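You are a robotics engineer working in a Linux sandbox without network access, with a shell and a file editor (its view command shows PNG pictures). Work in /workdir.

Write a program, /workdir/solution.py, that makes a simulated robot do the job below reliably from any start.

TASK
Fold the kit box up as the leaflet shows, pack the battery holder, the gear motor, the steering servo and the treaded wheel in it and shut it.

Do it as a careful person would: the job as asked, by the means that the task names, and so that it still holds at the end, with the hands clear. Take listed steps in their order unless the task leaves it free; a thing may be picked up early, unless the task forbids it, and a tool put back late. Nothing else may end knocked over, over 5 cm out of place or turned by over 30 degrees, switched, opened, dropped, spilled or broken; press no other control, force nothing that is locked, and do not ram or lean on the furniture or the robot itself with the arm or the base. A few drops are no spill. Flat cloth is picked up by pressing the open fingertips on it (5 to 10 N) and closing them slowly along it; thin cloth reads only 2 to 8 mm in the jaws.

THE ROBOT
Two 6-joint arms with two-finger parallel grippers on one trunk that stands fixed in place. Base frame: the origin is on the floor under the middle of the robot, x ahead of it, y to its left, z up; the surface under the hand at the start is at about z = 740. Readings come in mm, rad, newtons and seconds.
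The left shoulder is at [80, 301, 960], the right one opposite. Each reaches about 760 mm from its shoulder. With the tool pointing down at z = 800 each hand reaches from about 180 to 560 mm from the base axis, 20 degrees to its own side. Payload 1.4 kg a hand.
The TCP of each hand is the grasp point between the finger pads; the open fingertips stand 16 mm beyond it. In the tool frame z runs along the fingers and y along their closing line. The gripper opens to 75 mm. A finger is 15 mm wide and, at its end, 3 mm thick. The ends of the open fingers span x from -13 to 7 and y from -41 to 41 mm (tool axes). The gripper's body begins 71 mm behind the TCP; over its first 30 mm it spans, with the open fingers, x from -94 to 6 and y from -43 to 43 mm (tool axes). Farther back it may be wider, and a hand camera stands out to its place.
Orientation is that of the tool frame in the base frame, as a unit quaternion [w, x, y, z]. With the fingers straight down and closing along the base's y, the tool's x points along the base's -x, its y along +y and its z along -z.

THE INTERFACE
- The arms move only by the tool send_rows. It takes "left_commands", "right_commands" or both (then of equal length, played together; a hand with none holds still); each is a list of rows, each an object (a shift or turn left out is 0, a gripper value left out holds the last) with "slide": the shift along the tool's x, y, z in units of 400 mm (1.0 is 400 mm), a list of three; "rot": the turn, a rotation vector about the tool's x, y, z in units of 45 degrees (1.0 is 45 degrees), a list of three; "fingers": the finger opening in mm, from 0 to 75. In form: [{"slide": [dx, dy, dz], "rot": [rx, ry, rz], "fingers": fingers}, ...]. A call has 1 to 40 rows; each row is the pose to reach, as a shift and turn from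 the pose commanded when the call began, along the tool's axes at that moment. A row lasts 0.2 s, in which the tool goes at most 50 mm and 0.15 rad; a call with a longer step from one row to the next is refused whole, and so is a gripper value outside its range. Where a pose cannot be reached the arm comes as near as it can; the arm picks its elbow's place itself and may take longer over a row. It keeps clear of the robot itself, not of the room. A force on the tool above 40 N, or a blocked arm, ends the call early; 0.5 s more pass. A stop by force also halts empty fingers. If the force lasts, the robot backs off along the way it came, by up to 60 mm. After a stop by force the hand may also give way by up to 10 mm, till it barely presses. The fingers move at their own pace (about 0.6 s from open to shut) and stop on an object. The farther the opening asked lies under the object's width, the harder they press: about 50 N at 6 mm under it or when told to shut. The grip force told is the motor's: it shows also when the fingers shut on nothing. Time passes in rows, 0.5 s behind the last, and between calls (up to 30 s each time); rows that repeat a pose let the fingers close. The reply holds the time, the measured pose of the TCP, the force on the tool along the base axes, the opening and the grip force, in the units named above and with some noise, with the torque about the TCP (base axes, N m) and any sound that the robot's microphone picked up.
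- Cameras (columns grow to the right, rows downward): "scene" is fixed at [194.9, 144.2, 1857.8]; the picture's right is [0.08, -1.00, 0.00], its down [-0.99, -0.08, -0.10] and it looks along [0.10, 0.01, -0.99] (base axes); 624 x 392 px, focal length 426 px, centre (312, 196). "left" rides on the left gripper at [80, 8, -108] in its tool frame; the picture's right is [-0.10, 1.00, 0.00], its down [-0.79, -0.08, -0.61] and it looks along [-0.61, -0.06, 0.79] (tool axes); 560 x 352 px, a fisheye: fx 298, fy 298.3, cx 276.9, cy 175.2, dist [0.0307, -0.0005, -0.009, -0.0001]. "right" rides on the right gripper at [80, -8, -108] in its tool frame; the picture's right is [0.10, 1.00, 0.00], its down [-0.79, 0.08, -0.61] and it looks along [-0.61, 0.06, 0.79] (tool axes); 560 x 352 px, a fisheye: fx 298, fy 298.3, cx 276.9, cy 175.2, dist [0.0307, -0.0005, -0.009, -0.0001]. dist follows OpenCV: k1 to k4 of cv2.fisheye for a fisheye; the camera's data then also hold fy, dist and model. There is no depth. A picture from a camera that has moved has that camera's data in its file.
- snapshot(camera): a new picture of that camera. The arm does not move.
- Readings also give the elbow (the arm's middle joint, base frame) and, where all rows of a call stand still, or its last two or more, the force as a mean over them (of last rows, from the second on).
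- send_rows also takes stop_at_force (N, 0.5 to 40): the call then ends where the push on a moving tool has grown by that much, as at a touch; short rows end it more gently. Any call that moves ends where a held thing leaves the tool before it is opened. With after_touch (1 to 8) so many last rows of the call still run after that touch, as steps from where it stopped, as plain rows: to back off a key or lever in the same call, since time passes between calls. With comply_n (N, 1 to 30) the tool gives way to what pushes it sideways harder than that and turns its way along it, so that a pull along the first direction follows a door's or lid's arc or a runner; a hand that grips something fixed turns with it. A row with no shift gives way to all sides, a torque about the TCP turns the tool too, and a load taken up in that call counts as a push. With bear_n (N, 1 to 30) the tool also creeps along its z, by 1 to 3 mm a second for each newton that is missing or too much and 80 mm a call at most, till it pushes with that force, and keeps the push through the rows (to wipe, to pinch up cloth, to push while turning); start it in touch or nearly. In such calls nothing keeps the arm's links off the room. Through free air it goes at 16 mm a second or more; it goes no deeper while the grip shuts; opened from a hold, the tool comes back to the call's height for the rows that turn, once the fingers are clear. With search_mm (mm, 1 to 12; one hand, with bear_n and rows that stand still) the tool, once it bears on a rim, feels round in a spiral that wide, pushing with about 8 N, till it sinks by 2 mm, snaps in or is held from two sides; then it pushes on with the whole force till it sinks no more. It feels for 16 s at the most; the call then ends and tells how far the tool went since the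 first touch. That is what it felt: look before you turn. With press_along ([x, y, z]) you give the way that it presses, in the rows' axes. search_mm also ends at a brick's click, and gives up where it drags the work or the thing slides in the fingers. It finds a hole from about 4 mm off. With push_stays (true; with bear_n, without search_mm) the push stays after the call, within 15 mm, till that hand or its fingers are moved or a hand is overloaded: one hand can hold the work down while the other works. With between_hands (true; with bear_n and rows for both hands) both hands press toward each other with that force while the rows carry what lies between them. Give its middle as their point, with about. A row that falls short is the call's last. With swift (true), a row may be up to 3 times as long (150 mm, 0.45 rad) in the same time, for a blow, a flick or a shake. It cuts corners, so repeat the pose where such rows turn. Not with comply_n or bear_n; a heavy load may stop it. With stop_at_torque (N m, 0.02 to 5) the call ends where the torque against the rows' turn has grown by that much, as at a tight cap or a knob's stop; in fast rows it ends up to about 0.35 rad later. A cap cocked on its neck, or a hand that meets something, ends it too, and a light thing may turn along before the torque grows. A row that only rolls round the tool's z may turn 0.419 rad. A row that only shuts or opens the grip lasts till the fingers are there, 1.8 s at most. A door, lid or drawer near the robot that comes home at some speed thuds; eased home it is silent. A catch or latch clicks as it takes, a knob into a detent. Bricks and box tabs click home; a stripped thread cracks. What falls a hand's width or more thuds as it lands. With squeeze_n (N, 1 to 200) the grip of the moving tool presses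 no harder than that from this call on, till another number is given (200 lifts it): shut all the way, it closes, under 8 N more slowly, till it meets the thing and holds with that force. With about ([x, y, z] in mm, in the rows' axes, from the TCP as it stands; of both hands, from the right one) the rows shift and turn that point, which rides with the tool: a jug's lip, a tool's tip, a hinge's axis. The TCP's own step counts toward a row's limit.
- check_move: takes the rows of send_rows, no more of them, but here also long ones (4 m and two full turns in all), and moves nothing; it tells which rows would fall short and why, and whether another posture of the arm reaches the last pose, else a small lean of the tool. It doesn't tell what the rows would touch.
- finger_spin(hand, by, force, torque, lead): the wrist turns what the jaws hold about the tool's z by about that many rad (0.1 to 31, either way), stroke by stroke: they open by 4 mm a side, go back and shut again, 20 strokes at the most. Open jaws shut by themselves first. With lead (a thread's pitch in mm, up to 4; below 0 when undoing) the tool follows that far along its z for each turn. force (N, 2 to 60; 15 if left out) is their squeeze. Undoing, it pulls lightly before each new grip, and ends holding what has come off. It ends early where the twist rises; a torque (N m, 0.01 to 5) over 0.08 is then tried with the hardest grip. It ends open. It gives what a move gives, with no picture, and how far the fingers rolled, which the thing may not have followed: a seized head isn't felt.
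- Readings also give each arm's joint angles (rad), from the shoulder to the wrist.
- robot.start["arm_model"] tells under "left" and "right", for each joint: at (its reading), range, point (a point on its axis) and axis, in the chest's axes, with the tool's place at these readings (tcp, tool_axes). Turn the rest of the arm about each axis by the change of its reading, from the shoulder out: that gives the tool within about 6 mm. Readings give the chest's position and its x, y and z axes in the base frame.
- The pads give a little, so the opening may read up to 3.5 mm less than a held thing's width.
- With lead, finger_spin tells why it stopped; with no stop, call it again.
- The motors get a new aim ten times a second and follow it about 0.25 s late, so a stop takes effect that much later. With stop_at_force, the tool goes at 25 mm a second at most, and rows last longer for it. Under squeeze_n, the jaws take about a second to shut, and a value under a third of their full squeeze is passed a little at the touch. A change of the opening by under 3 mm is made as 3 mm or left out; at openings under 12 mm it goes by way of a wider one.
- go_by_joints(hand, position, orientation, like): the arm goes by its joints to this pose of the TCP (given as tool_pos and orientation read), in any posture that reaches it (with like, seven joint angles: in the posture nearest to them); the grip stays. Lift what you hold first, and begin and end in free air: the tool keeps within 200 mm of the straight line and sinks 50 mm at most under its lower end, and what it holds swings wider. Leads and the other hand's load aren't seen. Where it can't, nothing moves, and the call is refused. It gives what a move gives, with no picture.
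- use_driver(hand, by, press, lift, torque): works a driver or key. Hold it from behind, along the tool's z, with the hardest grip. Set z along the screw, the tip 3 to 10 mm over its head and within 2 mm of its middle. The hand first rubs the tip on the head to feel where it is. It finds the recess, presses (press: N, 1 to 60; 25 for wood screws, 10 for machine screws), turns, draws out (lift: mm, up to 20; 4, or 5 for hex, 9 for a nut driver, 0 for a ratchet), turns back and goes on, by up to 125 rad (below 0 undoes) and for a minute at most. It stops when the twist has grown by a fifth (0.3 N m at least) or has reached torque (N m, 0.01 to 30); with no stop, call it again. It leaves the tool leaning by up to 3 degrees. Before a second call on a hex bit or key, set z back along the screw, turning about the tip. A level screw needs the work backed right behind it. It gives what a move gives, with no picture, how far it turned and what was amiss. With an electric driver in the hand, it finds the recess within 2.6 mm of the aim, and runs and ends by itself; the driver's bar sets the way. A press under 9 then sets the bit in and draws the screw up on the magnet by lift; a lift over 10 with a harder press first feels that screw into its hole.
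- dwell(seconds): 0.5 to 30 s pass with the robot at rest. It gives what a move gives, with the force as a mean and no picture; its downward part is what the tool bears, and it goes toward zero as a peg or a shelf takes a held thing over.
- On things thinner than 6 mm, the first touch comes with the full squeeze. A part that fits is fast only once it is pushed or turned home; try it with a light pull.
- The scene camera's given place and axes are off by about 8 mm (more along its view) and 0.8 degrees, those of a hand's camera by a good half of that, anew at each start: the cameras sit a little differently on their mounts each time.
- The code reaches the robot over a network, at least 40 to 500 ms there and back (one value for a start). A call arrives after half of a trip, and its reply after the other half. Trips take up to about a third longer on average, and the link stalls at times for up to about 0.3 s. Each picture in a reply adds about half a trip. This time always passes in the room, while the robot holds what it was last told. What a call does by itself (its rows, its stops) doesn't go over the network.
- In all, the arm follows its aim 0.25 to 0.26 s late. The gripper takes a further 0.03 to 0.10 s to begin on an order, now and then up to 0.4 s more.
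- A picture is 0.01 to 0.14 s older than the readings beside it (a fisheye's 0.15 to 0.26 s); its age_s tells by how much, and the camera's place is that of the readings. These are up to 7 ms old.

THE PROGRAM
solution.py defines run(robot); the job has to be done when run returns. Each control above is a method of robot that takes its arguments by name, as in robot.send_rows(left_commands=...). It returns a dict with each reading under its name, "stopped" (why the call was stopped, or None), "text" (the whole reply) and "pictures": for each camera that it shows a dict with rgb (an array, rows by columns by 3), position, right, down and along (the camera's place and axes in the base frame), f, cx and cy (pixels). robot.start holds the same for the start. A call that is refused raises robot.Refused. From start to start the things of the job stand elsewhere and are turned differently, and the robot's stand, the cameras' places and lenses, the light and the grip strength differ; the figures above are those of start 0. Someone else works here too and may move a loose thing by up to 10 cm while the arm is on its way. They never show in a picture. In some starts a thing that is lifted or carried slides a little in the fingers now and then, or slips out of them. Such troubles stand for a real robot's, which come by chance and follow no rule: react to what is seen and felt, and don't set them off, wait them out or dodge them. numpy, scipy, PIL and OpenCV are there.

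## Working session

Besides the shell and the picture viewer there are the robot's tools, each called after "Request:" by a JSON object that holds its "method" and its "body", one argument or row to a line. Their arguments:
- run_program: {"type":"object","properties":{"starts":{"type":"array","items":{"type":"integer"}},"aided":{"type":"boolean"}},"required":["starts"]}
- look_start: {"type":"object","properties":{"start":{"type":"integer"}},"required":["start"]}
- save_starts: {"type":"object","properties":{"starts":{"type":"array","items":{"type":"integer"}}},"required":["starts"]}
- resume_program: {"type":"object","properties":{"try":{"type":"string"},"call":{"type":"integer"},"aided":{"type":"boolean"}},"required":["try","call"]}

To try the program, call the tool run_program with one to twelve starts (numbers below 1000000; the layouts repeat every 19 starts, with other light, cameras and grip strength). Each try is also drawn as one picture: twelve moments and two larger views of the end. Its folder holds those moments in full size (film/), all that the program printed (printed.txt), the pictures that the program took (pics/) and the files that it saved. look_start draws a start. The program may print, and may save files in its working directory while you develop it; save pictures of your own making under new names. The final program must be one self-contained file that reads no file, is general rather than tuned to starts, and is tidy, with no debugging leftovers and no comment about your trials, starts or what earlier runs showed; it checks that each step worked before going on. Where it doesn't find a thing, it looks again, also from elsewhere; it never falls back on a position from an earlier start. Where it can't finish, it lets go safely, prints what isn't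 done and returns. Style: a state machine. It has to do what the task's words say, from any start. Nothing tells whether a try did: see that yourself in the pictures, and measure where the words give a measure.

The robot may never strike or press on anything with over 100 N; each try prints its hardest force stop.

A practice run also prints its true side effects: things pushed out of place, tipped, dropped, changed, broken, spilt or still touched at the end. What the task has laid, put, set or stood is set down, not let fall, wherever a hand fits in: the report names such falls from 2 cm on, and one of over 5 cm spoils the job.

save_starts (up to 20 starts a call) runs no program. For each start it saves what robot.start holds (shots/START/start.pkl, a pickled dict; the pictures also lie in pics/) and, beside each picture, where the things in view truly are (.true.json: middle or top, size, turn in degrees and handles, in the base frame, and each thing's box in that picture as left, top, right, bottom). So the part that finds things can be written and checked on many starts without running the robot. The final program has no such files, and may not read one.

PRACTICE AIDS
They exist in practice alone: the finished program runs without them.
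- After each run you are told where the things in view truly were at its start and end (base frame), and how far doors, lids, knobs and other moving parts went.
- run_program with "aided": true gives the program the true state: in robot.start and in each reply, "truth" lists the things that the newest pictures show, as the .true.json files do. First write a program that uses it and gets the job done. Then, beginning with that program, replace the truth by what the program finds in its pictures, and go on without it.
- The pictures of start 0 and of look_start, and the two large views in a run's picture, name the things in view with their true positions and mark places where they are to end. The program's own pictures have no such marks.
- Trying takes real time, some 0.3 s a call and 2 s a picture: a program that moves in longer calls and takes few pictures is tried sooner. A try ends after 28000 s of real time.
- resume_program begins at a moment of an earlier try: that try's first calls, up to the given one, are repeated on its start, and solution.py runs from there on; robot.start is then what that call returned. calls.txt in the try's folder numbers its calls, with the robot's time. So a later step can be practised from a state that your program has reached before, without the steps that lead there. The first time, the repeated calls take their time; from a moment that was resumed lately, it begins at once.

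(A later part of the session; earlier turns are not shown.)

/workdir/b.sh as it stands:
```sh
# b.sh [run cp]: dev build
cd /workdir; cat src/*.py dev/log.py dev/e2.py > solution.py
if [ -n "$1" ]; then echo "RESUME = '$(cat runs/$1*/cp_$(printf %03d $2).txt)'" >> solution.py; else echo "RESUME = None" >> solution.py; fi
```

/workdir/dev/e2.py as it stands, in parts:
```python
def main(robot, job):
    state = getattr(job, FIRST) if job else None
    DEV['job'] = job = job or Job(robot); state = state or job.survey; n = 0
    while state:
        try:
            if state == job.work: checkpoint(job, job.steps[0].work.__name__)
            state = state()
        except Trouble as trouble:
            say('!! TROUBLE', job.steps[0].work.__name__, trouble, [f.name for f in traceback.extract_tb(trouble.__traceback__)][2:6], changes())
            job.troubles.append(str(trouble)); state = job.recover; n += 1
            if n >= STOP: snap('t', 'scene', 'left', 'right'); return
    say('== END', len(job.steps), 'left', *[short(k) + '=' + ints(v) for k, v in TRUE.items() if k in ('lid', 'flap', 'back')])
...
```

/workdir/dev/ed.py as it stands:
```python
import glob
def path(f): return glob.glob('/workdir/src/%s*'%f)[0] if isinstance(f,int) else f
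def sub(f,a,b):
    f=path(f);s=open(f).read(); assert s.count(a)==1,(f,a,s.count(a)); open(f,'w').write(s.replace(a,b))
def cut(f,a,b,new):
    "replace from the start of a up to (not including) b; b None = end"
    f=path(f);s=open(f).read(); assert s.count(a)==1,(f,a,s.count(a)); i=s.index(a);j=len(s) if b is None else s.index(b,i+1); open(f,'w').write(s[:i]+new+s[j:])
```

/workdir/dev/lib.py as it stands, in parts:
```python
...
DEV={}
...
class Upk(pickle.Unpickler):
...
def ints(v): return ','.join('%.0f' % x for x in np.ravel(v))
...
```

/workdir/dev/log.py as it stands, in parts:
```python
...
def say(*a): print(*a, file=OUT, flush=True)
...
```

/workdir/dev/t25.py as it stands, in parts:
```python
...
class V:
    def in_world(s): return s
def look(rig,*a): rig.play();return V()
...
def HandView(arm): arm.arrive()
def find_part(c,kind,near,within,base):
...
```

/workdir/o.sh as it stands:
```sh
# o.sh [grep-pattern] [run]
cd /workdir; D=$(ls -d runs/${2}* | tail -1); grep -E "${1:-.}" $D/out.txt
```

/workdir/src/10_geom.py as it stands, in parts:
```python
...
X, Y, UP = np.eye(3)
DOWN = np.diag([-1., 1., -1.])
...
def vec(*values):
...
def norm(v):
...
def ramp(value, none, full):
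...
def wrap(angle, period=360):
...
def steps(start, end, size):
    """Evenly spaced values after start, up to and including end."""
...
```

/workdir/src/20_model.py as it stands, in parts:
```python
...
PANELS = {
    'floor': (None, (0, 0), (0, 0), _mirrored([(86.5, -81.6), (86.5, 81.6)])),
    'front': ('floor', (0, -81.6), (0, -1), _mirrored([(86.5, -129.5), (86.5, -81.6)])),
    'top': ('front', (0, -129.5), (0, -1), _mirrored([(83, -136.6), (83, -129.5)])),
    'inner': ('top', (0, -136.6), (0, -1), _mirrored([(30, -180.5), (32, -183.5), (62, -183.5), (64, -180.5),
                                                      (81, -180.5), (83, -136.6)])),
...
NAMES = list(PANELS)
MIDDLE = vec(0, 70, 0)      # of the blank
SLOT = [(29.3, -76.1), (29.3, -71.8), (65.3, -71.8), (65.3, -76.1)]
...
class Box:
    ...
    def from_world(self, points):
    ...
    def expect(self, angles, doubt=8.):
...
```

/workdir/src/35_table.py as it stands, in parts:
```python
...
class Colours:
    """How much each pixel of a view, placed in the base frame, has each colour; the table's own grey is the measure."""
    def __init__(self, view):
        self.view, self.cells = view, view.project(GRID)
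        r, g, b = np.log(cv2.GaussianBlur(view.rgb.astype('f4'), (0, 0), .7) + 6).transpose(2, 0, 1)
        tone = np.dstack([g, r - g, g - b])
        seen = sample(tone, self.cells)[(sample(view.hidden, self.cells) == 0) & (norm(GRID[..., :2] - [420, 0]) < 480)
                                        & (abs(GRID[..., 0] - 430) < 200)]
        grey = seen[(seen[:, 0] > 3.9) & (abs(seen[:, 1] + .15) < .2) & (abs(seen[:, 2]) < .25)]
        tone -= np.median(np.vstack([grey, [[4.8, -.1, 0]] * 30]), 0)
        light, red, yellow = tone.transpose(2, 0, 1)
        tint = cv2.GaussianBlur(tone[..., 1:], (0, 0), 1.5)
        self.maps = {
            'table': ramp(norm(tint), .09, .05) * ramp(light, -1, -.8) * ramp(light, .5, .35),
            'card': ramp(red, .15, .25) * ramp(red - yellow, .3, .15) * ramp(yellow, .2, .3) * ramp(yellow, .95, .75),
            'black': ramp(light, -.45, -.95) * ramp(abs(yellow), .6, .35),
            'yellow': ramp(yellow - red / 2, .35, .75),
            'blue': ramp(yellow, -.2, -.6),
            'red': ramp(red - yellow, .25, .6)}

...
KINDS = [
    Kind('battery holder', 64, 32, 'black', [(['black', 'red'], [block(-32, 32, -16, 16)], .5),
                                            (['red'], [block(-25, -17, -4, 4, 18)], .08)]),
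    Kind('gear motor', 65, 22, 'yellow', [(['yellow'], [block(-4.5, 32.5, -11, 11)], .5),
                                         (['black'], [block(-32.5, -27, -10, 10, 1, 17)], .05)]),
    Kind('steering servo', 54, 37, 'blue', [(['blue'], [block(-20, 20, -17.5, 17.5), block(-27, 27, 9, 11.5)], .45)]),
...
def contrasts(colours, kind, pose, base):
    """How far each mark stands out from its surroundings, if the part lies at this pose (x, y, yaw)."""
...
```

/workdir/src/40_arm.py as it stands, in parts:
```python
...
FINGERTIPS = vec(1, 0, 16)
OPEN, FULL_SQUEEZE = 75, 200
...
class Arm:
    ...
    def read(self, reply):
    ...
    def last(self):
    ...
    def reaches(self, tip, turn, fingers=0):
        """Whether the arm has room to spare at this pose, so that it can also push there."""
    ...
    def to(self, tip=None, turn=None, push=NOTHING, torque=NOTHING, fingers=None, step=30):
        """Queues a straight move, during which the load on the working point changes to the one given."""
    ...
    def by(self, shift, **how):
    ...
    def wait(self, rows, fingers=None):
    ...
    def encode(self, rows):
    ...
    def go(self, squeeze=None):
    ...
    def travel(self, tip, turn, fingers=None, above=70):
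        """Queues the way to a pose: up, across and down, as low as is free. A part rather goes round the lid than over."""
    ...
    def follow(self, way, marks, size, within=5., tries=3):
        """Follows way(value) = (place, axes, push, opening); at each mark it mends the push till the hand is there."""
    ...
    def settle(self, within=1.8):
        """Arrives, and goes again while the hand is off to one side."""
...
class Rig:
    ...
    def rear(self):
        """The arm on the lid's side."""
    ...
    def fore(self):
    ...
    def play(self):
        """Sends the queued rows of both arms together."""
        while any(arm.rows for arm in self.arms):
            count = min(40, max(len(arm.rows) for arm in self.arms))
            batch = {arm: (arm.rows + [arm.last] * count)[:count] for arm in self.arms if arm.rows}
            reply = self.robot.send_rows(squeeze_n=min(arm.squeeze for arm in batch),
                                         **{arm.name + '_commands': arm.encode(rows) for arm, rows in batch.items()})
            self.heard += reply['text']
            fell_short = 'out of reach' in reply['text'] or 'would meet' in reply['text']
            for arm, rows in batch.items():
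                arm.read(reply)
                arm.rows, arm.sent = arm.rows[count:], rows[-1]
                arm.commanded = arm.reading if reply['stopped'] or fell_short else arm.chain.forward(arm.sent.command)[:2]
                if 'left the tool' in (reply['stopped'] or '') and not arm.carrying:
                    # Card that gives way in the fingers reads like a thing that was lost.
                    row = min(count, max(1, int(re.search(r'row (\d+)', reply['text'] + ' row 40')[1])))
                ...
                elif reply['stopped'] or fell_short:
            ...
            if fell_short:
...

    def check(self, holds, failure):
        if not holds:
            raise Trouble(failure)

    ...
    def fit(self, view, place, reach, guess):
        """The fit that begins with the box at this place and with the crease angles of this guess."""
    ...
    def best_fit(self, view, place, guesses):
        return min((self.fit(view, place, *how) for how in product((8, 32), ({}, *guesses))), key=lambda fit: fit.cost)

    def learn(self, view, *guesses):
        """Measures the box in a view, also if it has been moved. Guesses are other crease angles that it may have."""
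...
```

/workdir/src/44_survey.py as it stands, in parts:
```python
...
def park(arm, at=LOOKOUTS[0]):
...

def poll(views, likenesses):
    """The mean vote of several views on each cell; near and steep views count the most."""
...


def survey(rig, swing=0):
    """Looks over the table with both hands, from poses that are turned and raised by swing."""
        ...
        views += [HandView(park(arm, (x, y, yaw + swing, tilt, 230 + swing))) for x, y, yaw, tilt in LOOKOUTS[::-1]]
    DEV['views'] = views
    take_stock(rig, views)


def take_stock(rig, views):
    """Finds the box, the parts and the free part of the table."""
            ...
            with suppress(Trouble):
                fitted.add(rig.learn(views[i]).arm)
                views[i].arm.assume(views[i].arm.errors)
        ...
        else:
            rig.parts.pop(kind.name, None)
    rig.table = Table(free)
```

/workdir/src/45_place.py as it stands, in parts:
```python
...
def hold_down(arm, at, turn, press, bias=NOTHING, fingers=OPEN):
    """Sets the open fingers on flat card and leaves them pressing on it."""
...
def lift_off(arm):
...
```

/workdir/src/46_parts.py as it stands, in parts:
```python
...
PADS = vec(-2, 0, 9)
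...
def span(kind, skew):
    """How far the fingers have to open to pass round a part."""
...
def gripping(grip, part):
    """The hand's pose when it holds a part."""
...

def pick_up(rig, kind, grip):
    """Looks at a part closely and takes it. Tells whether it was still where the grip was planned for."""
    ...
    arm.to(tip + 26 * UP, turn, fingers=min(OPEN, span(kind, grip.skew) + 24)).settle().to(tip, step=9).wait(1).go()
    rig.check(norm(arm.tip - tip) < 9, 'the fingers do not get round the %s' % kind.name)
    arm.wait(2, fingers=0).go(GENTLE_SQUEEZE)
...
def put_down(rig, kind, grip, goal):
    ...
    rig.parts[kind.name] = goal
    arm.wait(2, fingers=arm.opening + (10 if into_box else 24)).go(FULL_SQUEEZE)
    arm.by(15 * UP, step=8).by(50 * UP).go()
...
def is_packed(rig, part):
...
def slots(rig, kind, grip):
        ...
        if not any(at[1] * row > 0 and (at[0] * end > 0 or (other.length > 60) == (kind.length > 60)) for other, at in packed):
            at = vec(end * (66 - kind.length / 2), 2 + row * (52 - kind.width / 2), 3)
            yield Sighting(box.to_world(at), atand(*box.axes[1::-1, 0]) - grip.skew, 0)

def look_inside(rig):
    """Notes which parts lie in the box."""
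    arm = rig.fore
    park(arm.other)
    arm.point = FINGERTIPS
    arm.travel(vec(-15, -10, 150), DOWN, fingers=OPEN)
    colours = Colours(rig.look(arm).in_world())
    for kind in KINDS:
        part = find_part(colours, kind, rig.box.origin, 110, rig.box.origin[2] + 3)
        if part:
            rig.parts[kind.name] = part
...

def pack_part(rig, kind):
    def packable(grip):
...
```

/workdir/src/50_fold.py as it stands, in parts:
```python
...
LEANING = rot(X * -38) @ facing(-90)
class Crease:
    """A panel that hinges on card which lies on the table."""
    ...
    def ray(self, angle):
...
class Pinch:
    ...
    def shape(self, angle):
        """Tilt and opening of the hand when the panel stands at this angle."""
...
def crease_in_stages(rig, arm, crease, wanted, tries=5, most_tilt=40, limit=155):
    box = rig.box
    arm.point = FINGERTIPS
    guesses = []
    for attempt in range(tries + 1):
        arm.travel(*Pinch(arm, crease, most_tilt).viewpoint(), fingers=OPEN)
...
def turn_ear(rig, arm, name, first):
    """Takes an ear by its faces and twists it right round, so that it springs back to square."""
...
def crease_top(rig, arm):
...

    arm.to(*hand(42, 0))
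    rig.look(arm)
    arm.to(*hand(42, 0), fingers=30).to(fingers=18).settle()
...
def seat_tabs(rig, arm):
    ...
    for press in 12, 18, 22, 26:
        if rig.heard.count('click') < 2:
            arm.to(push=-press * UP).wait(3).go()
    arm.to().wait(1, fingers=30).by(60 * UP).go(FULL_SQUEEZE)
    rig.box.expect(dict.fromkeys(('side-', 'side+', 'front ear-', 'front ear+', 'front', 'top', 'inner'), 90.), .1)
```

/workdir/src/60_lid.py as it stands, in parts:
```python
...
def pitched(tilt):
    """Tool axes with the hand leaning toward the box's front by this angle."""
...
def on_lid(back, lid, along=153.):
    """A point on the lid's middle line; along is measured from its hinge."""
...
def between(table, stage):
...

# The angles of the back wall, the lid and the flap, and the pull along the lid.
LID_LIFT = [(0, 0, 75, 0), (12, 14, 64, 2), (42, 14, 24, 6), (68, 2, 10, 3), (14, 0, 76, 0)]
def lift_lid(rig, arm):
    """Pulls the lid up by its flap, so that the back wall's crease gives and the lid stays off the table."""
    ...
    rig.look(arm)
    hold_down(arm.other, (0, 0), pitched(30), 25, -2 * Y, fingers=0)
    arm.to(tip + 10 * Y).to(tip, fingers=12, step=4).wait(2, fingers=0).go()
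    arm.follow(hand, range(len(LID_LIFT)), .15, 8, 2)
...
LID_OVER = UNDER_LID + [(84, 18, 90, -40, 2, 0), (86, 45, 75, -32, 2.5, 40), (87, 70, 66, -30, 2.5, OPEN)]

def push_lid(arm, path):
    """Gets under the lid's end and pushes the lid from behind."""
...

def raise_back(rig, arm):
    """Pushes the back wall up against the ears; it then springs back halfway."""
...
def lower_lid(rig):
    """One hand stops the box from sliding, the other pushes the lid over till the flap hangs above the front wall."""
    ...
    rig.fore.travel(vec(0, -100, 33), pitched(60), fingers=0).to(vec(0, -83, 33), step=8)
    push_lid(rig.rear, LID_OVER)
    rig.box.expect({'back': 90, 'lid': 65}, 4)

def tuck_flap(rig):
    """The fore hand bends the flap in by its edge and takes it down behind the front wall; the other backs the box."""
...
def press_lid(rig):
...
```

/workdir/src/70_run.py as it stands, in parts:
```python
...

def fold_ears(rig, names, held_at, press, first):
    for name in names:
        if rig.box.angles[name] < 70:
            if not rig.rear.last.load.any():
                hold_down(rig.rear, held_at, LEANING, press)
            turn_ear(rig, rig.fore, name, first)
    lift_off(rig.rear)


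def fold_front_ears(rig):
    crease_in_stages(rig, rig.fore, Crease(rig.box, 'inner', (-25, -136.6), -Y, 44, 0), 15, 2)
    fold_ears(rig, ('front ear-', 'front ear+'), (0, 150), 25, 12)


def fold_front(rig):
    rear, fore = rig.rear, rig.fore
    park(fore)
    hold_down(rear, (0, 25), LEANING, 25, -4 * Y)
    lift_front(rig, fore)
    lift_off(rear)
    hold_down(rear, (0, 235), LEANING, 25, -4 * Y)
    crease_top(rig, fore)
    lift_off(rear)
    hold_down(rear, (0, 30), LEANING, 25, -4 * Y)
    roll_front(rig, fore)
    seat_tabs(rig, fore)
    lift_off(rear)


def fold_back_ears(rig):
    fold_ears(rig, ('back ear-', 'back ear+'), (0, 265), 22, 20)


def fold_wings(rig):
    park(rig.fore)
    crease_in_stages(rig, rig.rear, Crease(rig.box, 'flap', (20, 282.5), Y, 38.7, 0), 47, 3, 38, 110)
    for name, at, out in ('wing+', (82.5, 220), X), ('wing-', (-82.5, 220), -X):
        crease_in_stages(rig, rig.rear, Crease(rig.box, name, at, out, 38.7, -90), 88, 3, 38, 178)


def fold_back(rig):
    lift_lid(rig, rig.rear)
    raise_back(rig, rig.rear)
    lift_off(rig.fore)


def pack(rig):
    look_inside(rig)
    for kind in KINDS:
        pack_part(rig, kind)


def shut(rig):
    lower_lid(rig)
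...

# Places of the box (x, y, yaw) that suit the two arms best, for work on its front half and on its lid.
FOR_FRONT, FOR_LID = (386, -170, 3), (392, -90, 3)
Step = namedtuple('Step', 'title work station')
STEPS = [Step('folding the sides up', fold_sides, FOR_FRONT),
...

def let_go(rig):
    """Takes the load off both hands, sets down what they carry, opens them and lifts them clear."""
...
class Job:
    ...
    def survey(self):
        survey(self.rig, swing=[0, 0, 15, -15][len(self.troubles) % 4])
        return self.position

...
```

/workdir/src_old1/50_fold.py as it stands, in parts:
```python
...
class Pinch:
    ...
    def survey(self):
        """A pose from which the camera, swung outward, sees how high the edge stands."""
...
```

View /workdir/view/b.png

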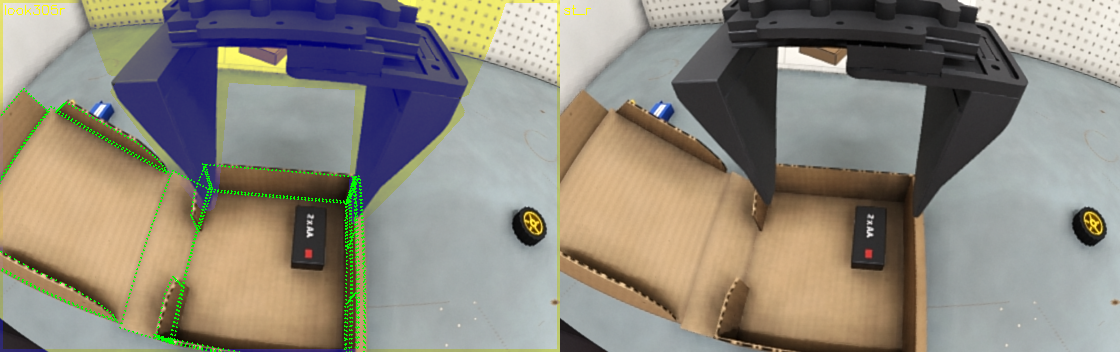

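```bash
cd /workdir && export OMP_NUM_THREADS=1 OPENBLAS_NUM_THREADS=1; cat >> dev/lib.py <<'E'
import zlib,io
def load_look(f):
    rig,view,g,png,T,who=Upk(io.BytesIO(zlib.decompress(open(f,'rb').read()))).load();view.rgb=cv2.imdecode(np.frombuffer(png,'u1'),1);return rig,view,g,T,who
E
cat > dev/t30.py <<'E'
exec(open('/workdir/dev/lib.py').read())
rig,view,g,T,who=load_look(sys.argv[1]);t=time.time();rig.learn(view,*g);print('t',time.time()-t)
c=Colours(view.in_world())
for k in KINDS:
    p=find_part(c,k,rig.box.origin,110,rig.box.origin[2]+3);tr=T[k.name.split()[1]]
    print(k.name,p and (ints(p.at),ints(p.yaw),round(p.score,2)),ints(tr),contrasts(c,k,tr[[0,1,3]],743).round(2).tolist())
im=[np.dstack([c.maps[n]]*3)*255 for n in('black','yellow','blue')]+[view.rgb[...,::-1]]
im=[i[::-1,::-1][120:,100:460] for i in im]
cv2.imwrite('view/b.png',np.vstack([np.hstack(im[:2]),np.hstack(im[2:])]))
E
python3 dev/t30.py runs/085_start27/L305.pkl
```

```text
t 0.3478057384490967
battery holder None 431,-143,752,-175,0 [0.33, 0.0]
gear motor None 567,303,749,147,0 [0.0, 0.04]
steering servo None 572,213,749,2,0 [0.22]
treaded wheel None 482,-431,749,70,0 [0.62, 0.57][ WARN:0@0.768] global loadsave.cpp:1063 imwrite_ Unsupported depth image for selected encoder is fallbacked to CV_8U.
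```

View /workdir/view/b.png

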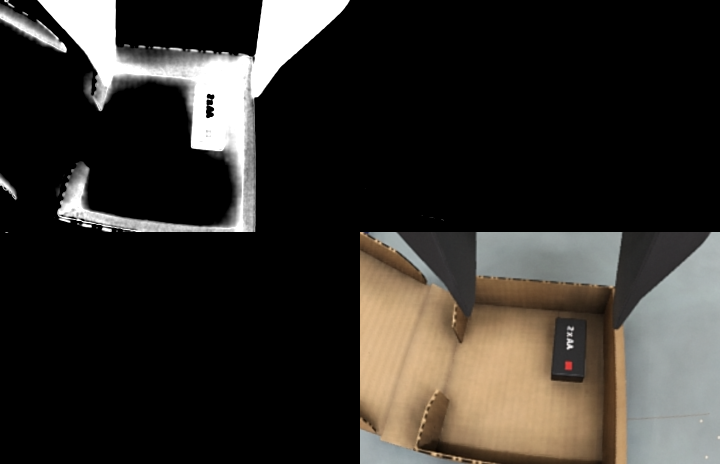

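```bash
cd /workdir && export OMP_NUM_THREADS=1 OPENBLAS_NUM_THREADS=1; cat > /tmp/t.py <<'E'
exec(open('/workdir/dev/lib.py').read())
rig,view,g,T,who=load_look('runs/085_start27/L305.pkl')
r,g,b=np.log(cv2.GaussianBlur(view.rgb.astype('f4'),(0,0),.7)+6).transpose(2,0,1);tone=np.dstack([g,r-g,g-b])[::-1,::-1];tone=tone-tone[200,450]
np.set_printoptions(precision=2)
for n,(x,y) in dict(holder=(300,235),holder2=(320,250),hside=(308,266),wall=(260,185),corner=(345,190),floor=(250,260),shade=(335,235),ear=(165,320),tyre=(529,211),red=(308,254),hub=(529,217)).items(): print(n,tone[y-1:y+2,x-1:x+2].mean((0,1)))
E
python3 /tmp/t.py; cat dev/t22.py | head -30; ls dev
```

```text
holder [-1.21  0.07 -0.01]
holder2 [-1.24  0.07 -0.02]
hside [-1.7   0.28  0.19]
wall [-0.84  0.36  0.4 ]
corner [-1.81  0.32  0.3 ]
floor [0.   0.23 0.28]
shade [-1.07  0.27  0.28]
ear [-0.76  0.32  0.36]
tyre [-0.47  0.19  0.93]
red [-0.96  1.24  0.04]
hub [-0.44  0.32  1.52]
exec(open('/workdir/dev/lib.py').read())
ims=[];_l=Rig.learn
def learn(rig,v,*g):
    try: return _l(rig,v,*g)
    finally: f=rig.seen[1];o.append('%s%d/%.0f/%.0f'%(v.arm.name[0],f.agreeing,f.share*100,f.mismatch/1000))
Rig.learn=learn
for f in sorted(glob.glob('/workdir/runs/080*/survey.pkl')):
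    rig,views,T=Upk(open(f,'rb')).load();o=[];t0=time.time()
    take_stock(rig,views)
    print(int(f.split('start')[1][:2])%19,'%.0fs'%(time.time()-t0),*o,'| box',ints(wrap(rig.box.place-T['box'][[0,1,3]])),*['%s %s/%.0f'%(n.split()[1],ints([*(p.at[:2]-T[n.split()[1]][:2]),wrap(p.yaw-T[n.split()[1]][3],180)]),p.score*100) for n,p in rig.parts.items()])
    im=np.dstack([(rig.table.maps[1]>0)*90,(rig.table.maps[0]>0)*130,silhouette(cells(rig.box.rim),GRID.shape[:2])*200]).astype('u1')
    for p in rig.parts.values(): cv2.circle(im,tuple(cells(p.at).astype(int).tolist()),5,(255,255,255),-1)
    ims.append(np.pad(im[::-1,::-1],((1,1),(1,1),(0,0)),constant_values=255))
    rig.seen=None;pickle.dump((rig,T),open(f.replace('survey','stock'),'wb'))
cv2.imwrite('/workdir/view/b.png',np.vstack([np.hstack(ims[i:i+3]) for i in range(0,9,3)]))
base0.py
base1.py
base2.py
base3.py
cam.py
clear.py
dry.py
e1.py
e2.py
e_crack.py
e_front.py
e_lid.py
e_snap.py
ed.py
feas.py
fitself.py
hid.pkl
hid2.pkl
kin.py
lib.py
log.py
mo.py
model.py
rect.npy
self.pkl
t1.py
t10.py
t11.py
t12.py
t13.py
t14.py
t15.py
t16.py
t17.py
t18.py
t19.py
t2.py
t20.py
t21.py
t22.py
t23.py
t24.py
t25.py
t26.py
t3.py
t30.py
t4.py
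t5.py
t6.py
t7.py
t8.py
t9.py
tail.py
trueposes.pkl
vis.py
```

```bash
cd /workdir && export OMP_NUM_THREADS=1 OPENBLAS_NUM_THREADS=1; python3 - <<'E'
import sys; sys.path.insert(0,'dev')
from ed import *
sub(35,"ramp(abs(yellow), .6, .35)","ramp(abs(red + yellow), .52, .32)")
sub('dev/t22.py',"f.mismatch/1000","f.cost")
E
python3 dev/t30.py runs/085_start27/L305.pkl 2>&1 | head -2; python3 dev/t22.py | sed 's/s .*|/s/' | cut -c1-150
```

```text
[ WARN:0@0.750] global loadsave.cpp:1063 imwrite_ Unsupported depth image for selected encoder is fallbacked to CV_8U.
t 0.3936290740966797
2 5s box -1,3,0 holder -2,7,2/90 motor -5,4,1/89 servo 1,2,1/63 wheel 1,6,0/102
3 5s box -5,-8,-0 holder -8,-5,-3/95 motor -1,-13,-4/92 servo -5,-9,-1/62 wheel -9,-7,62/91
5 5s box -4,1,-1 holder -4,4,4/89 motor -2,-1,3/75 servo -1,-9,4/62 wheel -7,2,-22/95
8 5s box -3,-2,1 holder -7,0,5/90 motor -3,-8,7/74 servo -3,-9,3/55 wheel -3,2,-58/100
10 6s box -5,1,-0 holder -9,-2,2/88 motor -2,-4,-5/91 servo -4,-2,6/62 wheel -6,2,20/103
12 5s box -1,1,1 holder 1,5,-3/96 motor -10,-4,-1/93 servo -2,2,3/62 wheel 2,4,43/100
15 5s box -2,-3,0 holder -4,-1,-1/102 motor -1,-1,2/88 servo -0,-0,0/61 wheel -12,0,15/95
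17 5s box -5,9,1 holder -0,10,0/99 motor -2,10,-1/88 servo -11,6,1/64 wheel 3,14,-87/92
18 5s box -1,6,0 holder -4,9,-2/87 motor 3,6,-2/85 servo 1,6,0/59 wheel -3,8,-35/103
```

```bash
cd /workdir && export OMP_NUM_THREADS=1; python3 dev/t30.py runs/085_start27/L305.pkl 2>&1 | grep holder; sh b.sh 085_start27 289
```

```text
battery holder ('431,-144,743', '366', np.float64(0.98)) 431,-143,752,-175,0 [0.75, 0.0]
```

Request:
{"method": "resume_program", "body": {
  "try": "085_start27",
  "call": 289,
  "aided": true
}}

```text
start 27: the program ran to its end; ended at 788 s after 23 calls; force stops 0; side effects: none; picture: runs/086_start27/film.png
truly, at the start (base frame, mm): kit box middle [416.0, -180.0, 741.0], turned -10.0 degrees; battery holder middle [605.0, -352.0, 749.0], turned -123.0 degrees; kit box inside top [416.0, -178.0, 743.0], turned -10.0 degrees; gear motor middle [567.0, 303.0, 749.0], turned 147.0 degrees; steering servo middle [572.0, 213.0, 749.0], turned 2.0 degrees; treaded wheel middle [482.0, -431.0, 749.0], turned 70.0 degrees; kit box inner wall middle [389.0, -338.0, 741.0], turned to 0.0 degrees (shut 90.0, open 0.0); kit box wall top middle [394.0, -311.0, 741.0], turned to -0.0 degrees (shut 90.0, open 0.0); kit box left front ear middle [289.0, -268.0, 741.0], turned to -0.0 degrees (shut 90.0, open 0.0); kit box front wall middle [398.0, -284.0, 741.0], turned to -0.0 degrees (shut 90.0, open 0.0); kit box lid flap middle [466.0, 118.0, 741.0], turned to 0.0 degrees (shut 90.0, open 0.0); kit box right front ear middle [507.0, -304.0, 741.0], turned to -0.0 degrees (shut 90.0, open 0.0); kit box left lid wing middle [351.0, 43.0, 741.0], turned to 0.0 degrees (shut 90.0, open 0.0)
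truly, at the end (base frame, mm): kit box middle [394.0, -110.0, 741.0], turned 5.0 degrees; battery holder middle [428.0, -144.0, 752.0], turned -175.0 degrees; kit box inside top [394.0, -109.0, 743.0], turned 5.0 degrees; gear motor middle [539.0, 369.0, 749.0], turned 147.0 degrees; steering servo middle [572.0, 213.0, 749.0], turned 2.0 degrees; treaded wheel middle [482.0, -431.0, 749.0], turned 70.0 degrees; kit box right lid wing middle [457.0, 67.0, 835.0], turned to 101.7 degrees (shut 90.0, open 0.0); kit box wall top middle [401.0, -189.0, 790.0], turned to 80.8 degrees (shut 90.0, open 0.0); kit box lid flap middle [373.0, 130.0, 886.0], turned to 46.8 degrees (shut 90.0, open 0.0); kit box front wall middle [402.0, -192.0, 766.0], turned to 89.5 degrees (shut 90.0, open 0.0); kit box inner wall middle [401.0, -185.0, 767.0], turned to 98.2 degrees (shut 90.0, open 0.0); kit box lid middle [378.0, 68.0, 819.0], turned to -0.2 degrees (shut 90.0, open 0.0); kit box left side middle [308.0, -118.0, 766.0], turned to 88.7 degrees (shut 90.0, open 0.0); kit box right back ear middle [447.0, -28.0, 766.0], turned to 92.0 degrees (shut 90.0, open 0.0); kit box back wall middle [385.0, -10.0, 757.0], turned to 38.5 degrees (shut 90.0, open 0.0); kit box left back ear middle [327.0, -39.0, 766.0], turned to 93.3 degrees (shut 90.0, open 0.0)
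truly, parts that move: kit box inner wall turns from 90 (shut) to 0 (open) degrees: 0 at the start, 0 to 98.3 on the way, 98.2 at the end; kit box wall top turns from 90 (shut) to 0 (open) degrees: -0 at the start, -0 to 80.8 on the way, 80.8 at the end; kit box left front ear turns from 90 (shut) to 0 (open) degrees: -0 at the start, -0 to 90 on the way, 89.9 at the end; kit box front wall turns from 90 (shut) to 0 (open) degrees: -0 at the start, -0 to 89.5 on the way, 89.5 at the end; kit box lid flap turns from 90 (shut) to 0 (open) degrees: 0 at the start, 0 to 122.7 on the way, 46.8 at the end; kit box right front ear turns from 90 (shut) to 0 (open) degrees: -0 at the start, -0 to -0 on the way, -0 at the end; kit box left lid wing turns from 90 (shut) to 0 (open) degrees: 0 at the start, 0 to 172 on the way, 101.9 at the end; kit box back wall turns from 90 (shut) to 0 (open) degrees: 0 at the start, -5.1 to 89.6 on the way, 38.5 at the end
```

```bash
cd /workdir && sed -i 's/^cd \/workdir; D=\(.*\)grep -E "${1:-.}" $D\/out.txt/cd \/workdir; D=\1grep -E "${1:-^[*L=!]|   [!a-z]|Error}" $D\/out.txt | sed -E "s\/ (inner|top) (89|90|91)~2.[0-9]*.\/\/g; s\/ [bf]e[-+] 8[6-9]~3.9[0-9].\/\/g" | cut -c1-150/' o.sh; sh o.sh
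```

```text
== CP 289 pack
L292 r look_inside 213/0.98/-171 d0,-2,-1 r0,0,0 boxerr0,-1,0 flap 46~3(47) back 39~3(39) lid -1~4(0)
   part battery holder 611,-351 moved 12,2,-0 -0 103 right (0, 22)
*297 r pick_up 195,-258,12 e-1,-1,-1 r-1,0,-0 F1,0,-3 o32/27 holder=607,-353,749,-123,0
*298 r put_down 34,-34,73 e-2,-1,-2 r0,1,0 F0,-1,-1 o32/26 holder=431,-143,810,-175,1
*299 r put_down 34,-34,15 e-5,-2,-1 r0,1,-0 F3,0,0 o32/26 holder=428,-144,752,-175,0
L303 r look_inside 202/0.93/-107 d0,-2,-1 r0,0,-0 boxerr0,-1,0
   inside battery holder 31,-37 98
   part gear motor 565,301 moved 3,5,-0 -10 91 left (0, 12)
*307 l pick_up 207,395,37 e0,0,1 r0,0,-0 F-3,0,-0 o46 motor=539,369,749,147,0
!! TROUBLE pack the gear motor is not held well ['pack', 'pack_part', 'move_part', 'pick_up'] 
    t 
```

```bash
cd /workdir && python3 - <<'E'
import sys; sys.path.insert(0,'dev')
from ed import *
cut(46,"def pick_up(rig, kind, grip):","    rig.check(norm(arm.tip - tip) < 9",'''def still_there(rig, kind, grip):
    """Measures a part from close by. Tells whether it lies about where the grip was planned for."""
    planned = rig.parts[kind.name]
    part = find_part(Colours(HandView(grip.arm)), kind, planned.at, 160, rig.box.origin[2])
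    rig.check(part, 'the %s is not where it was' % kind.name)
    turned = wrap(part.yaw - planned.yaw, 180) * (kind.length > kind.width)
    part = rig.parts[kind.name] = part._replace(yaw=planned.yaw + turned)
    say('   part', kind.name, ints(part.at[:2]), 'moved', ints(part.at - planned.at), ints(turned), ints(part.score * 100), grip.arm.name, grip[1:])
    tip, turn = gripping(grip, part)
    return norm(part.at - planned.at) < 20 and abs(turned) < 15 and all(grip.arm.reaches(tip + UP * z, turn) for z in (0, 45))


def pick_up(rig, kind, grip):
    """Closes in on a part and takes it. Tells whether this grip still suited."""
    arm = grip.arm
    park(arm.other)
    arm.point = PADS
    tip, turn = gripping(grip, rig.parts[kind.name])
    arm.travel(tip + 35 * UP - 50 * turn[:, 2], turn, fingers=OPEN)
    for _ in range(2):
        if not still_there(rig, kind, grip):
            return False
        tip, turn = gripping(grip, rig.parts[kind.name])
        arm.to(tip + 26 * UP, turn, fingers=min(OPEN, span(kind, grip.skew) + 24)).settle()
    arm.to(tip, step=9).wait(1).go()
''')
E
sed -i "s/^FIRST, STOP = .*/FIRST, STOP = 'work', 3/" dev/e2.py; sh b.sh 085_start27 289
```

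```text
(no output)
```

Request:
{"method": "resume_program", "body": {
  "try": "085_start27",
  "call": 289,
  "aided": true
}}

```text
start 27: the program ran to its end; ended at 941 s after 105 calls; force stops 0; side effects: none; picture: runs/087_start27/film.png
truly, at the start (base frame, mm): kit box middle [416.0, -180.0, 741.0], turned -10.0 degrees; battery holder middle [605.0, -352.0, 749.0], turned -123.0 degrees; kit box inside top [416.0, -178.0, 743.0], turned -10.0 degrees; gear motor middle [567.0, 303.0, 749.0], turned 147.0 degrees; steering servo middle [572.0, 213.0, 749.0], turned 2.0 degrees; treaded wheel middle [482.0, -431.0, 749.0], turned 70.0 degrees; kit box inner wall middle [389.0, -338.0, 741.0], turned to 0.0 degrees (shut 90.0, open 0.0); kit box wall top middle [394.0, -311.0, 741.0], turned to -0.0 degrees (shut 90.0, open 0.0); kit box left front ear middle [289.0, -268.0, 741.0], turned to -0.0 degrees (shut 90.0, open 0.0); kit box front wall middle [398.0, -284.0, 741.0], turned to -0.0 degrees (shut 90.0, open 0.0); kit box lid flap middle [466.0, 118.0, 741.0], turned to 0.0 degrees (shut 90.0, open 0.0); kit box right front ear middle [507.0, -304.0, 741.0], turned to -0.0 degrees (shut 90.0, open 0.0); kit box left lid wing middle [351.0, 43.0, 741.0], turned to 0.0 degrees (shut 90.0, open 0.0)
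truly, at the end (base frame, mm): kit box middle [392.0, -108.0, 741.0], turned 4.0 degrees; kit box inside top [391.0, -106.0, 743.0], turned 4.0 degrees; steering servo middle [351.0, -68.0, 752.0], turned 3.0 degrees; kit box wall top middle [397.0, -186.0, 790.0], turned to 80.9 degrees (shut 90.0, open 0.0); kit box front wall middle [397.0, -189.0, 766.0], turned to 89.5 degrees (shut 90.0, open 0.0); kit box inner wall middle [396.0, -182.0, 767.0], turned to 98.2 degrees (shut 90.0, open 0.0); kit box lid flap middle [396.0, -178.0, 763.0], turned to 84.8 degrees (shut 90.0, open 0.0); kit box left side middle [305.0, -113.0, 766.0], turned to 89.7 degrees (shut 90.0, open 0.0); kit box left lid wing middle [313.0, -108.0, 768.0], turned to 101.4 degrees (shut 90.0, open 0.0); kit box lid middle [391.0, -101.0, 786.0], turned to 94.9 degrees (shut 90.0, open 0.0); kit box right side middle [478.0, -102.0, 766.0], turned to 89.7 degrees (shut 90.0, open 0.0); kit box back wall middle [386.0, -25.0, 766.0], turned to 87.6 degrees (shut 90.0, open 0.0)
truly, parts that move: kit box inner wall turns from 90 (shut) to 0 (open) degrees: 0 at the start, 0 to 98.2 on the way, 98.2 at the end; kit box wall top turns from 90 (shut) to 0 (open) degrees: -0 at the start, -0 to 80.9 on the way, 80.9 at the end; kit box left front ear turns from 90 (shut) to 0 (open) degrees: -0 at the start, -0 to 89.9 on the way, 89.9 at the end; kit box front wall turns from 90 (shut) to 0 (open) degrees: -0 at the start, -0 to 89.5 on the way, 89.5 at the end; kit box lid flap turns from 90 (shut) to 0 (open) degrees: 0 at the start, 0 to 104.1 on the way, 84.8 at the end; kit box right front ear turns from 90 (shut) to 0 (open) degrees: -0 at the start, -0 to -0 on the way, -0 at the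 end; kit box left lid wing turns from 90 (shut) to 0 (open) degrees: 0 at the start, 0 to 101.9 on the way, 101.4 at the end; kit box left side turns from 90 (shut) to 0 (open) degrees: 88.7 at the start, 88.7 to 89.7 on the way, 89.7 at the end
The box is folded, packed and shut.
```

```bash
cd /workdir && sh o.sh | grep -v take_stock
```

```text
== CP 289 pack
L292 r look_inside 210/0.98/-166 d0,-2,-1 r0,0,0 boxerr0,-1,0 flap 46~3(47) back 39~3(39) lid -0~4(0)
   part battery holder 611,-351 moved 12,2,-0 -0 102 right (0, 22)
   part battery holder 613,-350 moved 2,1,0 -1 100 right (0, 22)
*301 r pick_up 197,-257,12 e1,0,-1 r0,0,-0 F-4,1,-3 o32/26 holder=608,-354,749,-125,0
*302 r put_down 34,-34,73 e-3,0,-4 r0,1,-0 F0,-1,-0 o32/26 holder=426,-143,808,-176,1
*304 r put_down 34,-34,73 e-1,0,-1 r0,0,-0 F-1,0,1 o32/26 holder=427,-143,810,-176,1
*305 r put_down 34,-34,15 e-3,-2,-0 r0,0,-0 F1,1,-4 o32/26 holder=426,-144,752,-176,1
L309 r look_inside 211/0.97/-113 d0,-2,-1 r0,0,0 boxerr0,-1,0
   inside battery holder 29,-37 99
   part gear motor 566,302 moved 3,5,-0 -11 91 left (0, 12)
*313 l pick_up 207,396,37 e-2,0,-0 r0,1,0 F4,1,-1 o46 motor=539,368,749,148,0
   part gear motor 560,353 moved -5,51,0 5 93 left (0, 12)
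   part gear motor 539,369 moved -22,16,0 -4 94 left (0, 12)
   part gear motor 538,370 moved -1,1,0 0 90 left (0, 12)
   part gear motor 536,368 moved -1,-3,0 -1 81 left (0, 12)
*326 l put_down 33,43,72 e-2,0,0 r0,0,-0 F0,0,-1 o21/26 motor=421,-62,808,-174,1
*327 l put_down 33,43,72 e-1,1,-2 r0,0,0 F4,-4,1 o21/27 motor=423,-60,805,-174,1
*328 l put_down 33,43,14 e0,1,3 r0,0,0 F-2,3,-4 o21/26 motor=424,-60,753,-174,1
L333 r look_inside 206/1.00/-106 d-1,-2,-0 r0,0,0 boxerr0,0,-0 top 88~2(81)
   inside battery holder 29,-37 98
   inside gear motor 36,47 90
   part steering servo 572,208 moved 3,3,-0 -4 64 left (180, 12)
   part steering servo 571,210 moved -1,2,0 2 67 left (180, 12)
*343 l pick_up 205,304,11 e-3,1,-4 r0,1,0 F-1,1,-3 o38/26 servo=573,212,750,4,0
*345 l put_down -39,36,72 e-2,3,-6 r0,0,0 F0,0,-1 o38/26 servo=353,-72,805,4,1
*346 l put_down -39,36,72 e1,1,-1 r0,0,0 F3,-2,2 o38/26 servo=355,-73,809,4,1
*347 l put_down -39,36,14 e-3,5,0 r1,1,-0 F1,1,-4 o38/26 be-=91 servo=353,-69,753,4,2
*348 l put_down -39,36,14 e-3,5,1 r1,1,-0 F1,-2,0 o48 be-=84 box=393,-108,741,4,0 servo=352,-68,752,4,0
L352 r look_inside 212/0.99/-58 d-1,-2,-0 r0,0,0 boxerr1,-2,1 top 88~2(81)
   inside battery holder 29,-38 99
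   inside gear motor 36,47 91
   inside steering servo -37,39 54
   part treaded wheel 485,-432 moved 6,-2,-0 -0 112 right (90, 12)
   part treaded wheel 485,-432 moved 0,0,0 0 112 right (90, 12)
*362 r put_down -41,-25,72 e-1,1,-1 r0,0,0 F0,0,-0 o49/27 wheel=355,-136,811,94,0
*363 r put_down -41,-25,14 e-5,-1,-1 r0,1,0 F2,2,-1 o49/27 wheel=352,-138,752,94,0
L367 r look_inside 221/1.00/-52 d-1,-1,-0 r0,0,1 boxerr1,-2,1 top 88~2(81)
   inside battery holder 29,-38 100
   inside gear motor 36,46 91
   inside steering servo -36,39 54
   inside treaded wheel -44,-27 99
== CP 367 shut
*369 l follow 0,71,136 e3,-5,4 r-1,0,-0 F2,-3,-0 o0/38 back=90 box=393,-110,741,4,0 lid=8 servo=353,-70,752,4,0
*372 l follow 0,58,57 e-2,5,-3 r1,1,0 F2,-1,-4 o75 be-=92 holder=426,-146,752,-177,0 lid=66 wheel=352,-140,752,94,0
L376 r tuck_flap 184/1.00/-125 d2,0,-0 r0,0,-0 boxerr-2,1,1 top 88~2(81)
*378 r tuck_flap 0,-71,102 e-1,-2,1 r0,0,-0 F1,2,-3 o36 flap=61
*379 l tuck_flap 0,97,29 e1,0,-2 r0,0,0 F1,-2,-2 o48 lid=68
*381 r follow 0,-62,95 e-1,3,3 r1,1,-0 F1,3,-2 o36 back=85 flap=80 holder=426,-144,752,-177,0 lid=72
L383 r tuck_flap 119/0.98/-30 d6,-2,-1 r0,0,0 boxerr-7,1,1 top 88~2(81) flap 83~4(80) back 89~2(85) lid 68~2(72)
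*384 r follow 0,-51,89 e0,2,5 r1,0,-0 F0,4,-1 o36 flap=103 holder=423,-145,752,-177,0 lid=70 wheel=350,-138,752,93,0
*386 r follow 0,-55,75 e-1,2,2 r1,0,0 F0,3,-2 o36/1 be+=89 be-=89 lid=77
*387 r follow 0,-57,61 e-3,3,4 r1,0,-0 F2,1,-2 o36/1 box=392,-108,741,4,0 flap=102 lid=81 servo=351,-68,752,3,0
*388 r tuck_flap -3,-49,58 e2,-3,-3 r0,0,-0 F1,3,0 o36/1 back=87 flap=90 holder=423,-143,752,-177,0 lid=88
*390 r press_lid 0,-52,48 e-2,-3,-5 r-1,0,-0 F0,0,-10 o0/41 flap=85 lid=95
== END 0 left flap=85 lid=95 back=88
```

```bash
cd /workdir; ls runs/087_start27/film; python3 -c "
import cv2;i=cv2.imread('runs/087_start27/film.png');print(i.shape);h=i.shape[0];cv2.imwrite('view/b.png',cv2.resize(i,None,fx=.7,fy=.7,interpolation=cv2.INTER_AREA))"
```

```text
00_748s.png
01_748s.png
02_789s.png
03_789s.png
04_831s.png
05_831s.png
06_876s.png
07_876s.png
08_923s.png
09_923s.png
10_941s.png
11_941s.png
(1000, 1280, 3)
```

View /workdir/view/b.png

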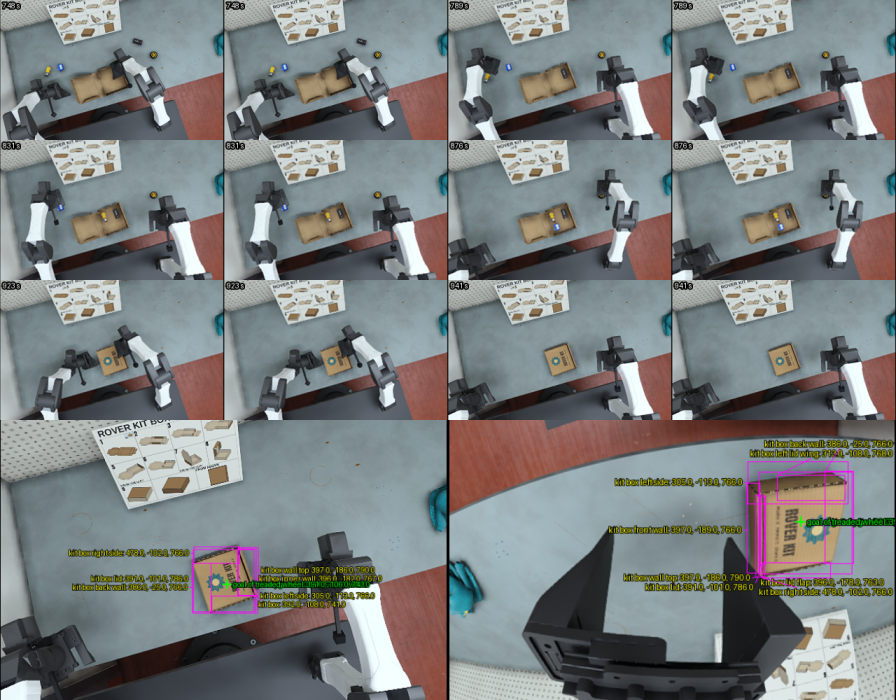

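```bash
cd /workdir && python3 - <<'E'
import sys; sys.path.insert(0,'dev')
from ed import *
# packing
sub(46,"2 + row * (52 - kind.width / 2)","row * (52 - kind.width / 2)")
sub(46,"(10 if into_box else 24)","(8 if into_box else 24)")
cut(46,"def look_inside(rig):","def pack_part",'''def look_inside(rig):
    """Notes where the parts in the box lie, and returns their names."""
    colours = Colours(inspect(rig, -10).in_world())
    inside = {kind.name: part for kind in KINDS if (part := find_part(colours, kind, rig.box.origin, 110, rig.box.origin[2] + 3))}
    say('   inside', *[n.split()[1] + ' ' + ints([*rig.box.from_world(p.at)[:2], p.score * 100]) for n, p in inside.items()])
    rig.parts.update(inside)
    return list(inside)


''')
sub(46,"""            look_inside(rig)
        else:""","""            rig.check(kind.name in look_inside(rig), 'the %s does not show in the box' % kind.name)
        else:""")
sub(44,"""        else:
            rig.parts.pop(kind.name, None)""","""        elif not is_packed(rig, rig.parts.get(kind.name)):
            rig.parts.pop(kind.name, None)""")
sub(44,"def poll(views",'''def inspect(rig, y, *guesses):
    """Looks at the box from above."""
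    park(rig.rear)
    rig.fore.point = FINGERTIPS
    return rig.look(rig.fore.travel(vec(-15, y, 150), DOWN, fingers=OPEN), *guesses)


def poll(views''')
sub(44,"def survey(rig, swing=0):","def survey(rig, swing, guesses):")
sub(44,"    DEV['views'] = views\n    take_stock(rig, views)","    DEV['views'] = views\n    take_stock(rig, views, guesses)")
sub(44,"def take_stock(rig, views):","def take_stock(rig, views, guesses):")
sub(44,"rig.learn(views[i]).arm","rig.learn(views[i], *guesses).arm")
sub('dev/t22.py',"take_stock(rig,views)","take_stock(rig,views,[])")
sub(40,"""        return min((self.fit(view, place, *how) for how in product((8, 32), ({}, *guesses))), key=lambda fit: fit.cost)
""","""        \"\"\"A guess has to fit clearly better than what is expected.\"\"\"
        fits = [(self.fit(view, place, reach, guess), 12 * bool(guess)) for reach, guess in product((8, 32), ({}, *guesses))]
        return min(fits, key=lambda pair: pair[0].cost + pair[1])[0]
""")
sub(40,"""            reply = self.robot.send_rows(squeeze_n=min(arm.squeeze for arm in batch),
                                         **{arm.name + '_commands': arm.encode(rows) for arm, rows in batch.items()})
""","""            reply = self.robot.send_rows(squeeze_n=min(arm.squeeze for arm in batch),
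                                         **{arm.name + '_commands': arm.encode(rows) for arm, rows in batch.items()})
""")
sub(70,"        except Trouble as trouble:\n            print","        except (Trouble, robot.Refused) as trouble:\n            print")
sub('dev/e2.py',"except Trouble as trouble","except (Trouble, robot.Refused) as trouble")
sub(50,"        if rig.heard.count('click') < 2:","        if 'click' not in rig.heard:")
sub(50,"""    rig.box.expect(dict.fromkeys(('side-', 'side+', 'front ear-', 'front ear+', 'front', 'top', 'inner'), 90.), .1)
""","""    rig.box.expect({'front': 50, 'top': 50, 'inner': 55})
    rig.check('click' in rig.heard, 'the tabs do not click home')
    rig.box.expect({**dict.fromkeys((*SIDES, *FRONT_EARS, 'front'), 89.5), 'top': 81, 'inner': 99}, .1)
""")
sub(20,"MIDDLE = vec(0, 70, 0)","""SIDES, FRONT_EARS, BACK_EARS, WINGS = ((name + '-', name + '+') for name in ('side', 'front ear', 'back ear', 'wing'))
MIDDLE = vec(0, 70, 0)""")
sub(60,"""    hold_down(arm.other, (0, 0), pitched(30), 25, -2 * Y, fingers=0)
""","""    hold_floor(arm.other)
""")
sub(60,"# The angles of the back wall, the lid and the flap, and the pull","""def hold_floor(arm):
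    hold_down(arm, (0, 0), pitched(30), 25, -2 * Y, fingers=0)


# The angles of the back wall, the lid and the flap, and the pull""")
cut(60,"def push_lid(arm, path):","def raise_back",'''def push_lid(arm, path, marks=(0, 3, 5)):
    """Gets under the lid's end and pushes the lid from behind."""
    arm.point = FINGERTIPS

    def hand(stage):
        back, lid, along, tilt, push, opening = between(path, stage)
        finger = on_lid(back, lid, along) + ray(back + lid - 90) * 2
        return finger + ray(tilt) * (opening / 2 + 2), pitched(tilt), ray(back + lid + 75) * push, opening

    tip, turn = hand(marks[0])[:2]
    arm.travel(tip + 75 * Y, turn, fingers=0, above=120).to(tip).go()
    arm.follow(hand, marks, .15, 3)


''')
sub(60,"    push_lid(rig.rear, LID_OVER)\n","    push_lid(rig.rear, LID_OVER, (0, 3, 5) if rig.box.angles['lid'] < 25 else (3, 4, 5))\n")
cut(70,"def fold_ears(","def fold_back_ears",'''def fold_ears(rig, names, held_at, press, first):
    box = rig.box
    for name in names:
        if box.angles[name] < 70:
            if not rig.rear.last.load.any():
                hold_down(rig.rear, held_at, LEANING, press)
            turn_ear(rig, rig.fore, name, first)
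    lift_off(rig.rear)
    inspect(rig, PANELS[names[0]][1][1] / 3 - 20, *({name: 15} for name in names))
    rig.check(all(box.angles[name] > 70 for name in names), 'an ear does not stay in')


def fold_front_ears(rig):
    crease_in_stages(rig, rig.fore, Crease(rig.box, 'inner', (-25, -136.6), -Y, 44, 0), 15, 2)
    fold_ears(rig, FRONT_EARS, (0, 150), 25, 12)


def fold_front(rig):
    box = rig.box

    def held_at(y, *works):
        hold_down(rig.rear, (0, y), LEANING, 23, -4 * Y)
        for work in works:
            work(rig, rig.fore)
        lift_off(rig.rear)

    park(rig.fore)
    if box.angles['front'] < 22:
        held_at(25, lift_front)
    if box.angles['top'] + box.angles['inner'] < 48:
        held_at(235, crease_top)
    if box.angles['front'] < 80 or 'click' not in rig.heard:
        rig.heard = ''
        held_at(30, roll_front, seat_tabs)
    inspect(rig, -45, {'front': 50, 'top': 50, 'inner': 55})
    rig.check(box.angles['front'] > 80, 'the front wall does not stay up')


''')
sub(70,"('back ear-', 'back ear+')","BACK_EARS")
cut(70,"def fold_back(rig):","def pack(rig)",'''def fold_back(rig):
    if rig.box.angles['back'] < 10:
        lift_lid(rig, rig.rear)
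    else:
        hold_floor(rig.fore)
    raise_back(rig, rig.rear)
    lift_off(rig.fore)
    inspect(rig, -10, {'back': 15})
    rig.check(rig.box.angles['back'] > 28, 'the back wall does not stay up')


''')
cut(70,"def shut(rig):","# Places of the box",'''def is_shut(box):
    return box.angles['back'] + box.angles['lid'] > 174


def shut(rig):
    if not is_shut(rig.box):
        lower_lid(rig)
        tuck_flap(rig)
        press_lid(rig)
    inspect(rig, -130, {'back': 84, 'lid': 67, 'flap': 55}, {'back': 60, 'lid': 50, 'flap': 55})
    rig.check(is_shut(rig.box), 'the lid does not stay shut')


''')
cut(70,"Step = namedtuple","def let_go",'''Step = namedtuple('Step', 'title work station creases')
STEPS = [Step('folding the sides up', fold_sides, FOR_FRONT, SIDES),
         Step('folding the front ears in', fold_front_ears, FOR_FRONT, FRONT_EARS),
         Step('rolling the front wall over the ears', fold_front, FOR_FRONT, ('front', 'top', 'inner')),
         Step('folding the back ears in', fold_back_ears, FOR_FRONT, BACK_EARS),
         Step('creasing the wings and the flap', fold_wings, FOR_LID, (*WINGS, 'flap')),
         Step('folding the back wall up', fold_back, FOR_LID, ('back', 'lid', 'flap')),
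         Step('packing the parts', pack, None, ()),
         Step('shutting the lid', shut, FOR_LID, ('back', 'lid'))]
MOST_TROUBLES = 6      # in one step


''')
sub(70,"""        survey(self.rig, swing=[0, 0, 15, -15][len(self.troubles) % 4])
""","""        box, unsure = self.rig.box, self.steps[0].creases if self.troubles else ()
        box.expect({name: box.angles[name] for name in unsure}, 12)
        guesses = [{name: angle} for name in unsure for angle in (10, 35, 60, 88)]
        survey(self.rig, [0, 0, 15, -15][len(self.troubles) % 4], guesses)
""")
sub(47,"""    def check(self, holds, failure):
        pass
""","""    def check(self, holds, failure):
        pass
""")
sub(50,"""    arm.to(*hand(42, 0))
    rig.look(arm)""","""    arm.point = FINGERTIPS
    arm.travel(*hand(42, 0)[:2], fingers=OPEN, above=110)
    rig.look(arm)""")
E
grep -n "def lift_front" -A16 src/50_fold.py | tail -5
```

```text
158-    arm.to(*hand(70)[:2]).to(*hand(42)[:2]).go()
159-    rig.box.expect({'front': 34, 'inner': 22})
160-
161-
162-# The angles of the front wall and the top, and the push along the front wall that keeps the floor on the table.
```

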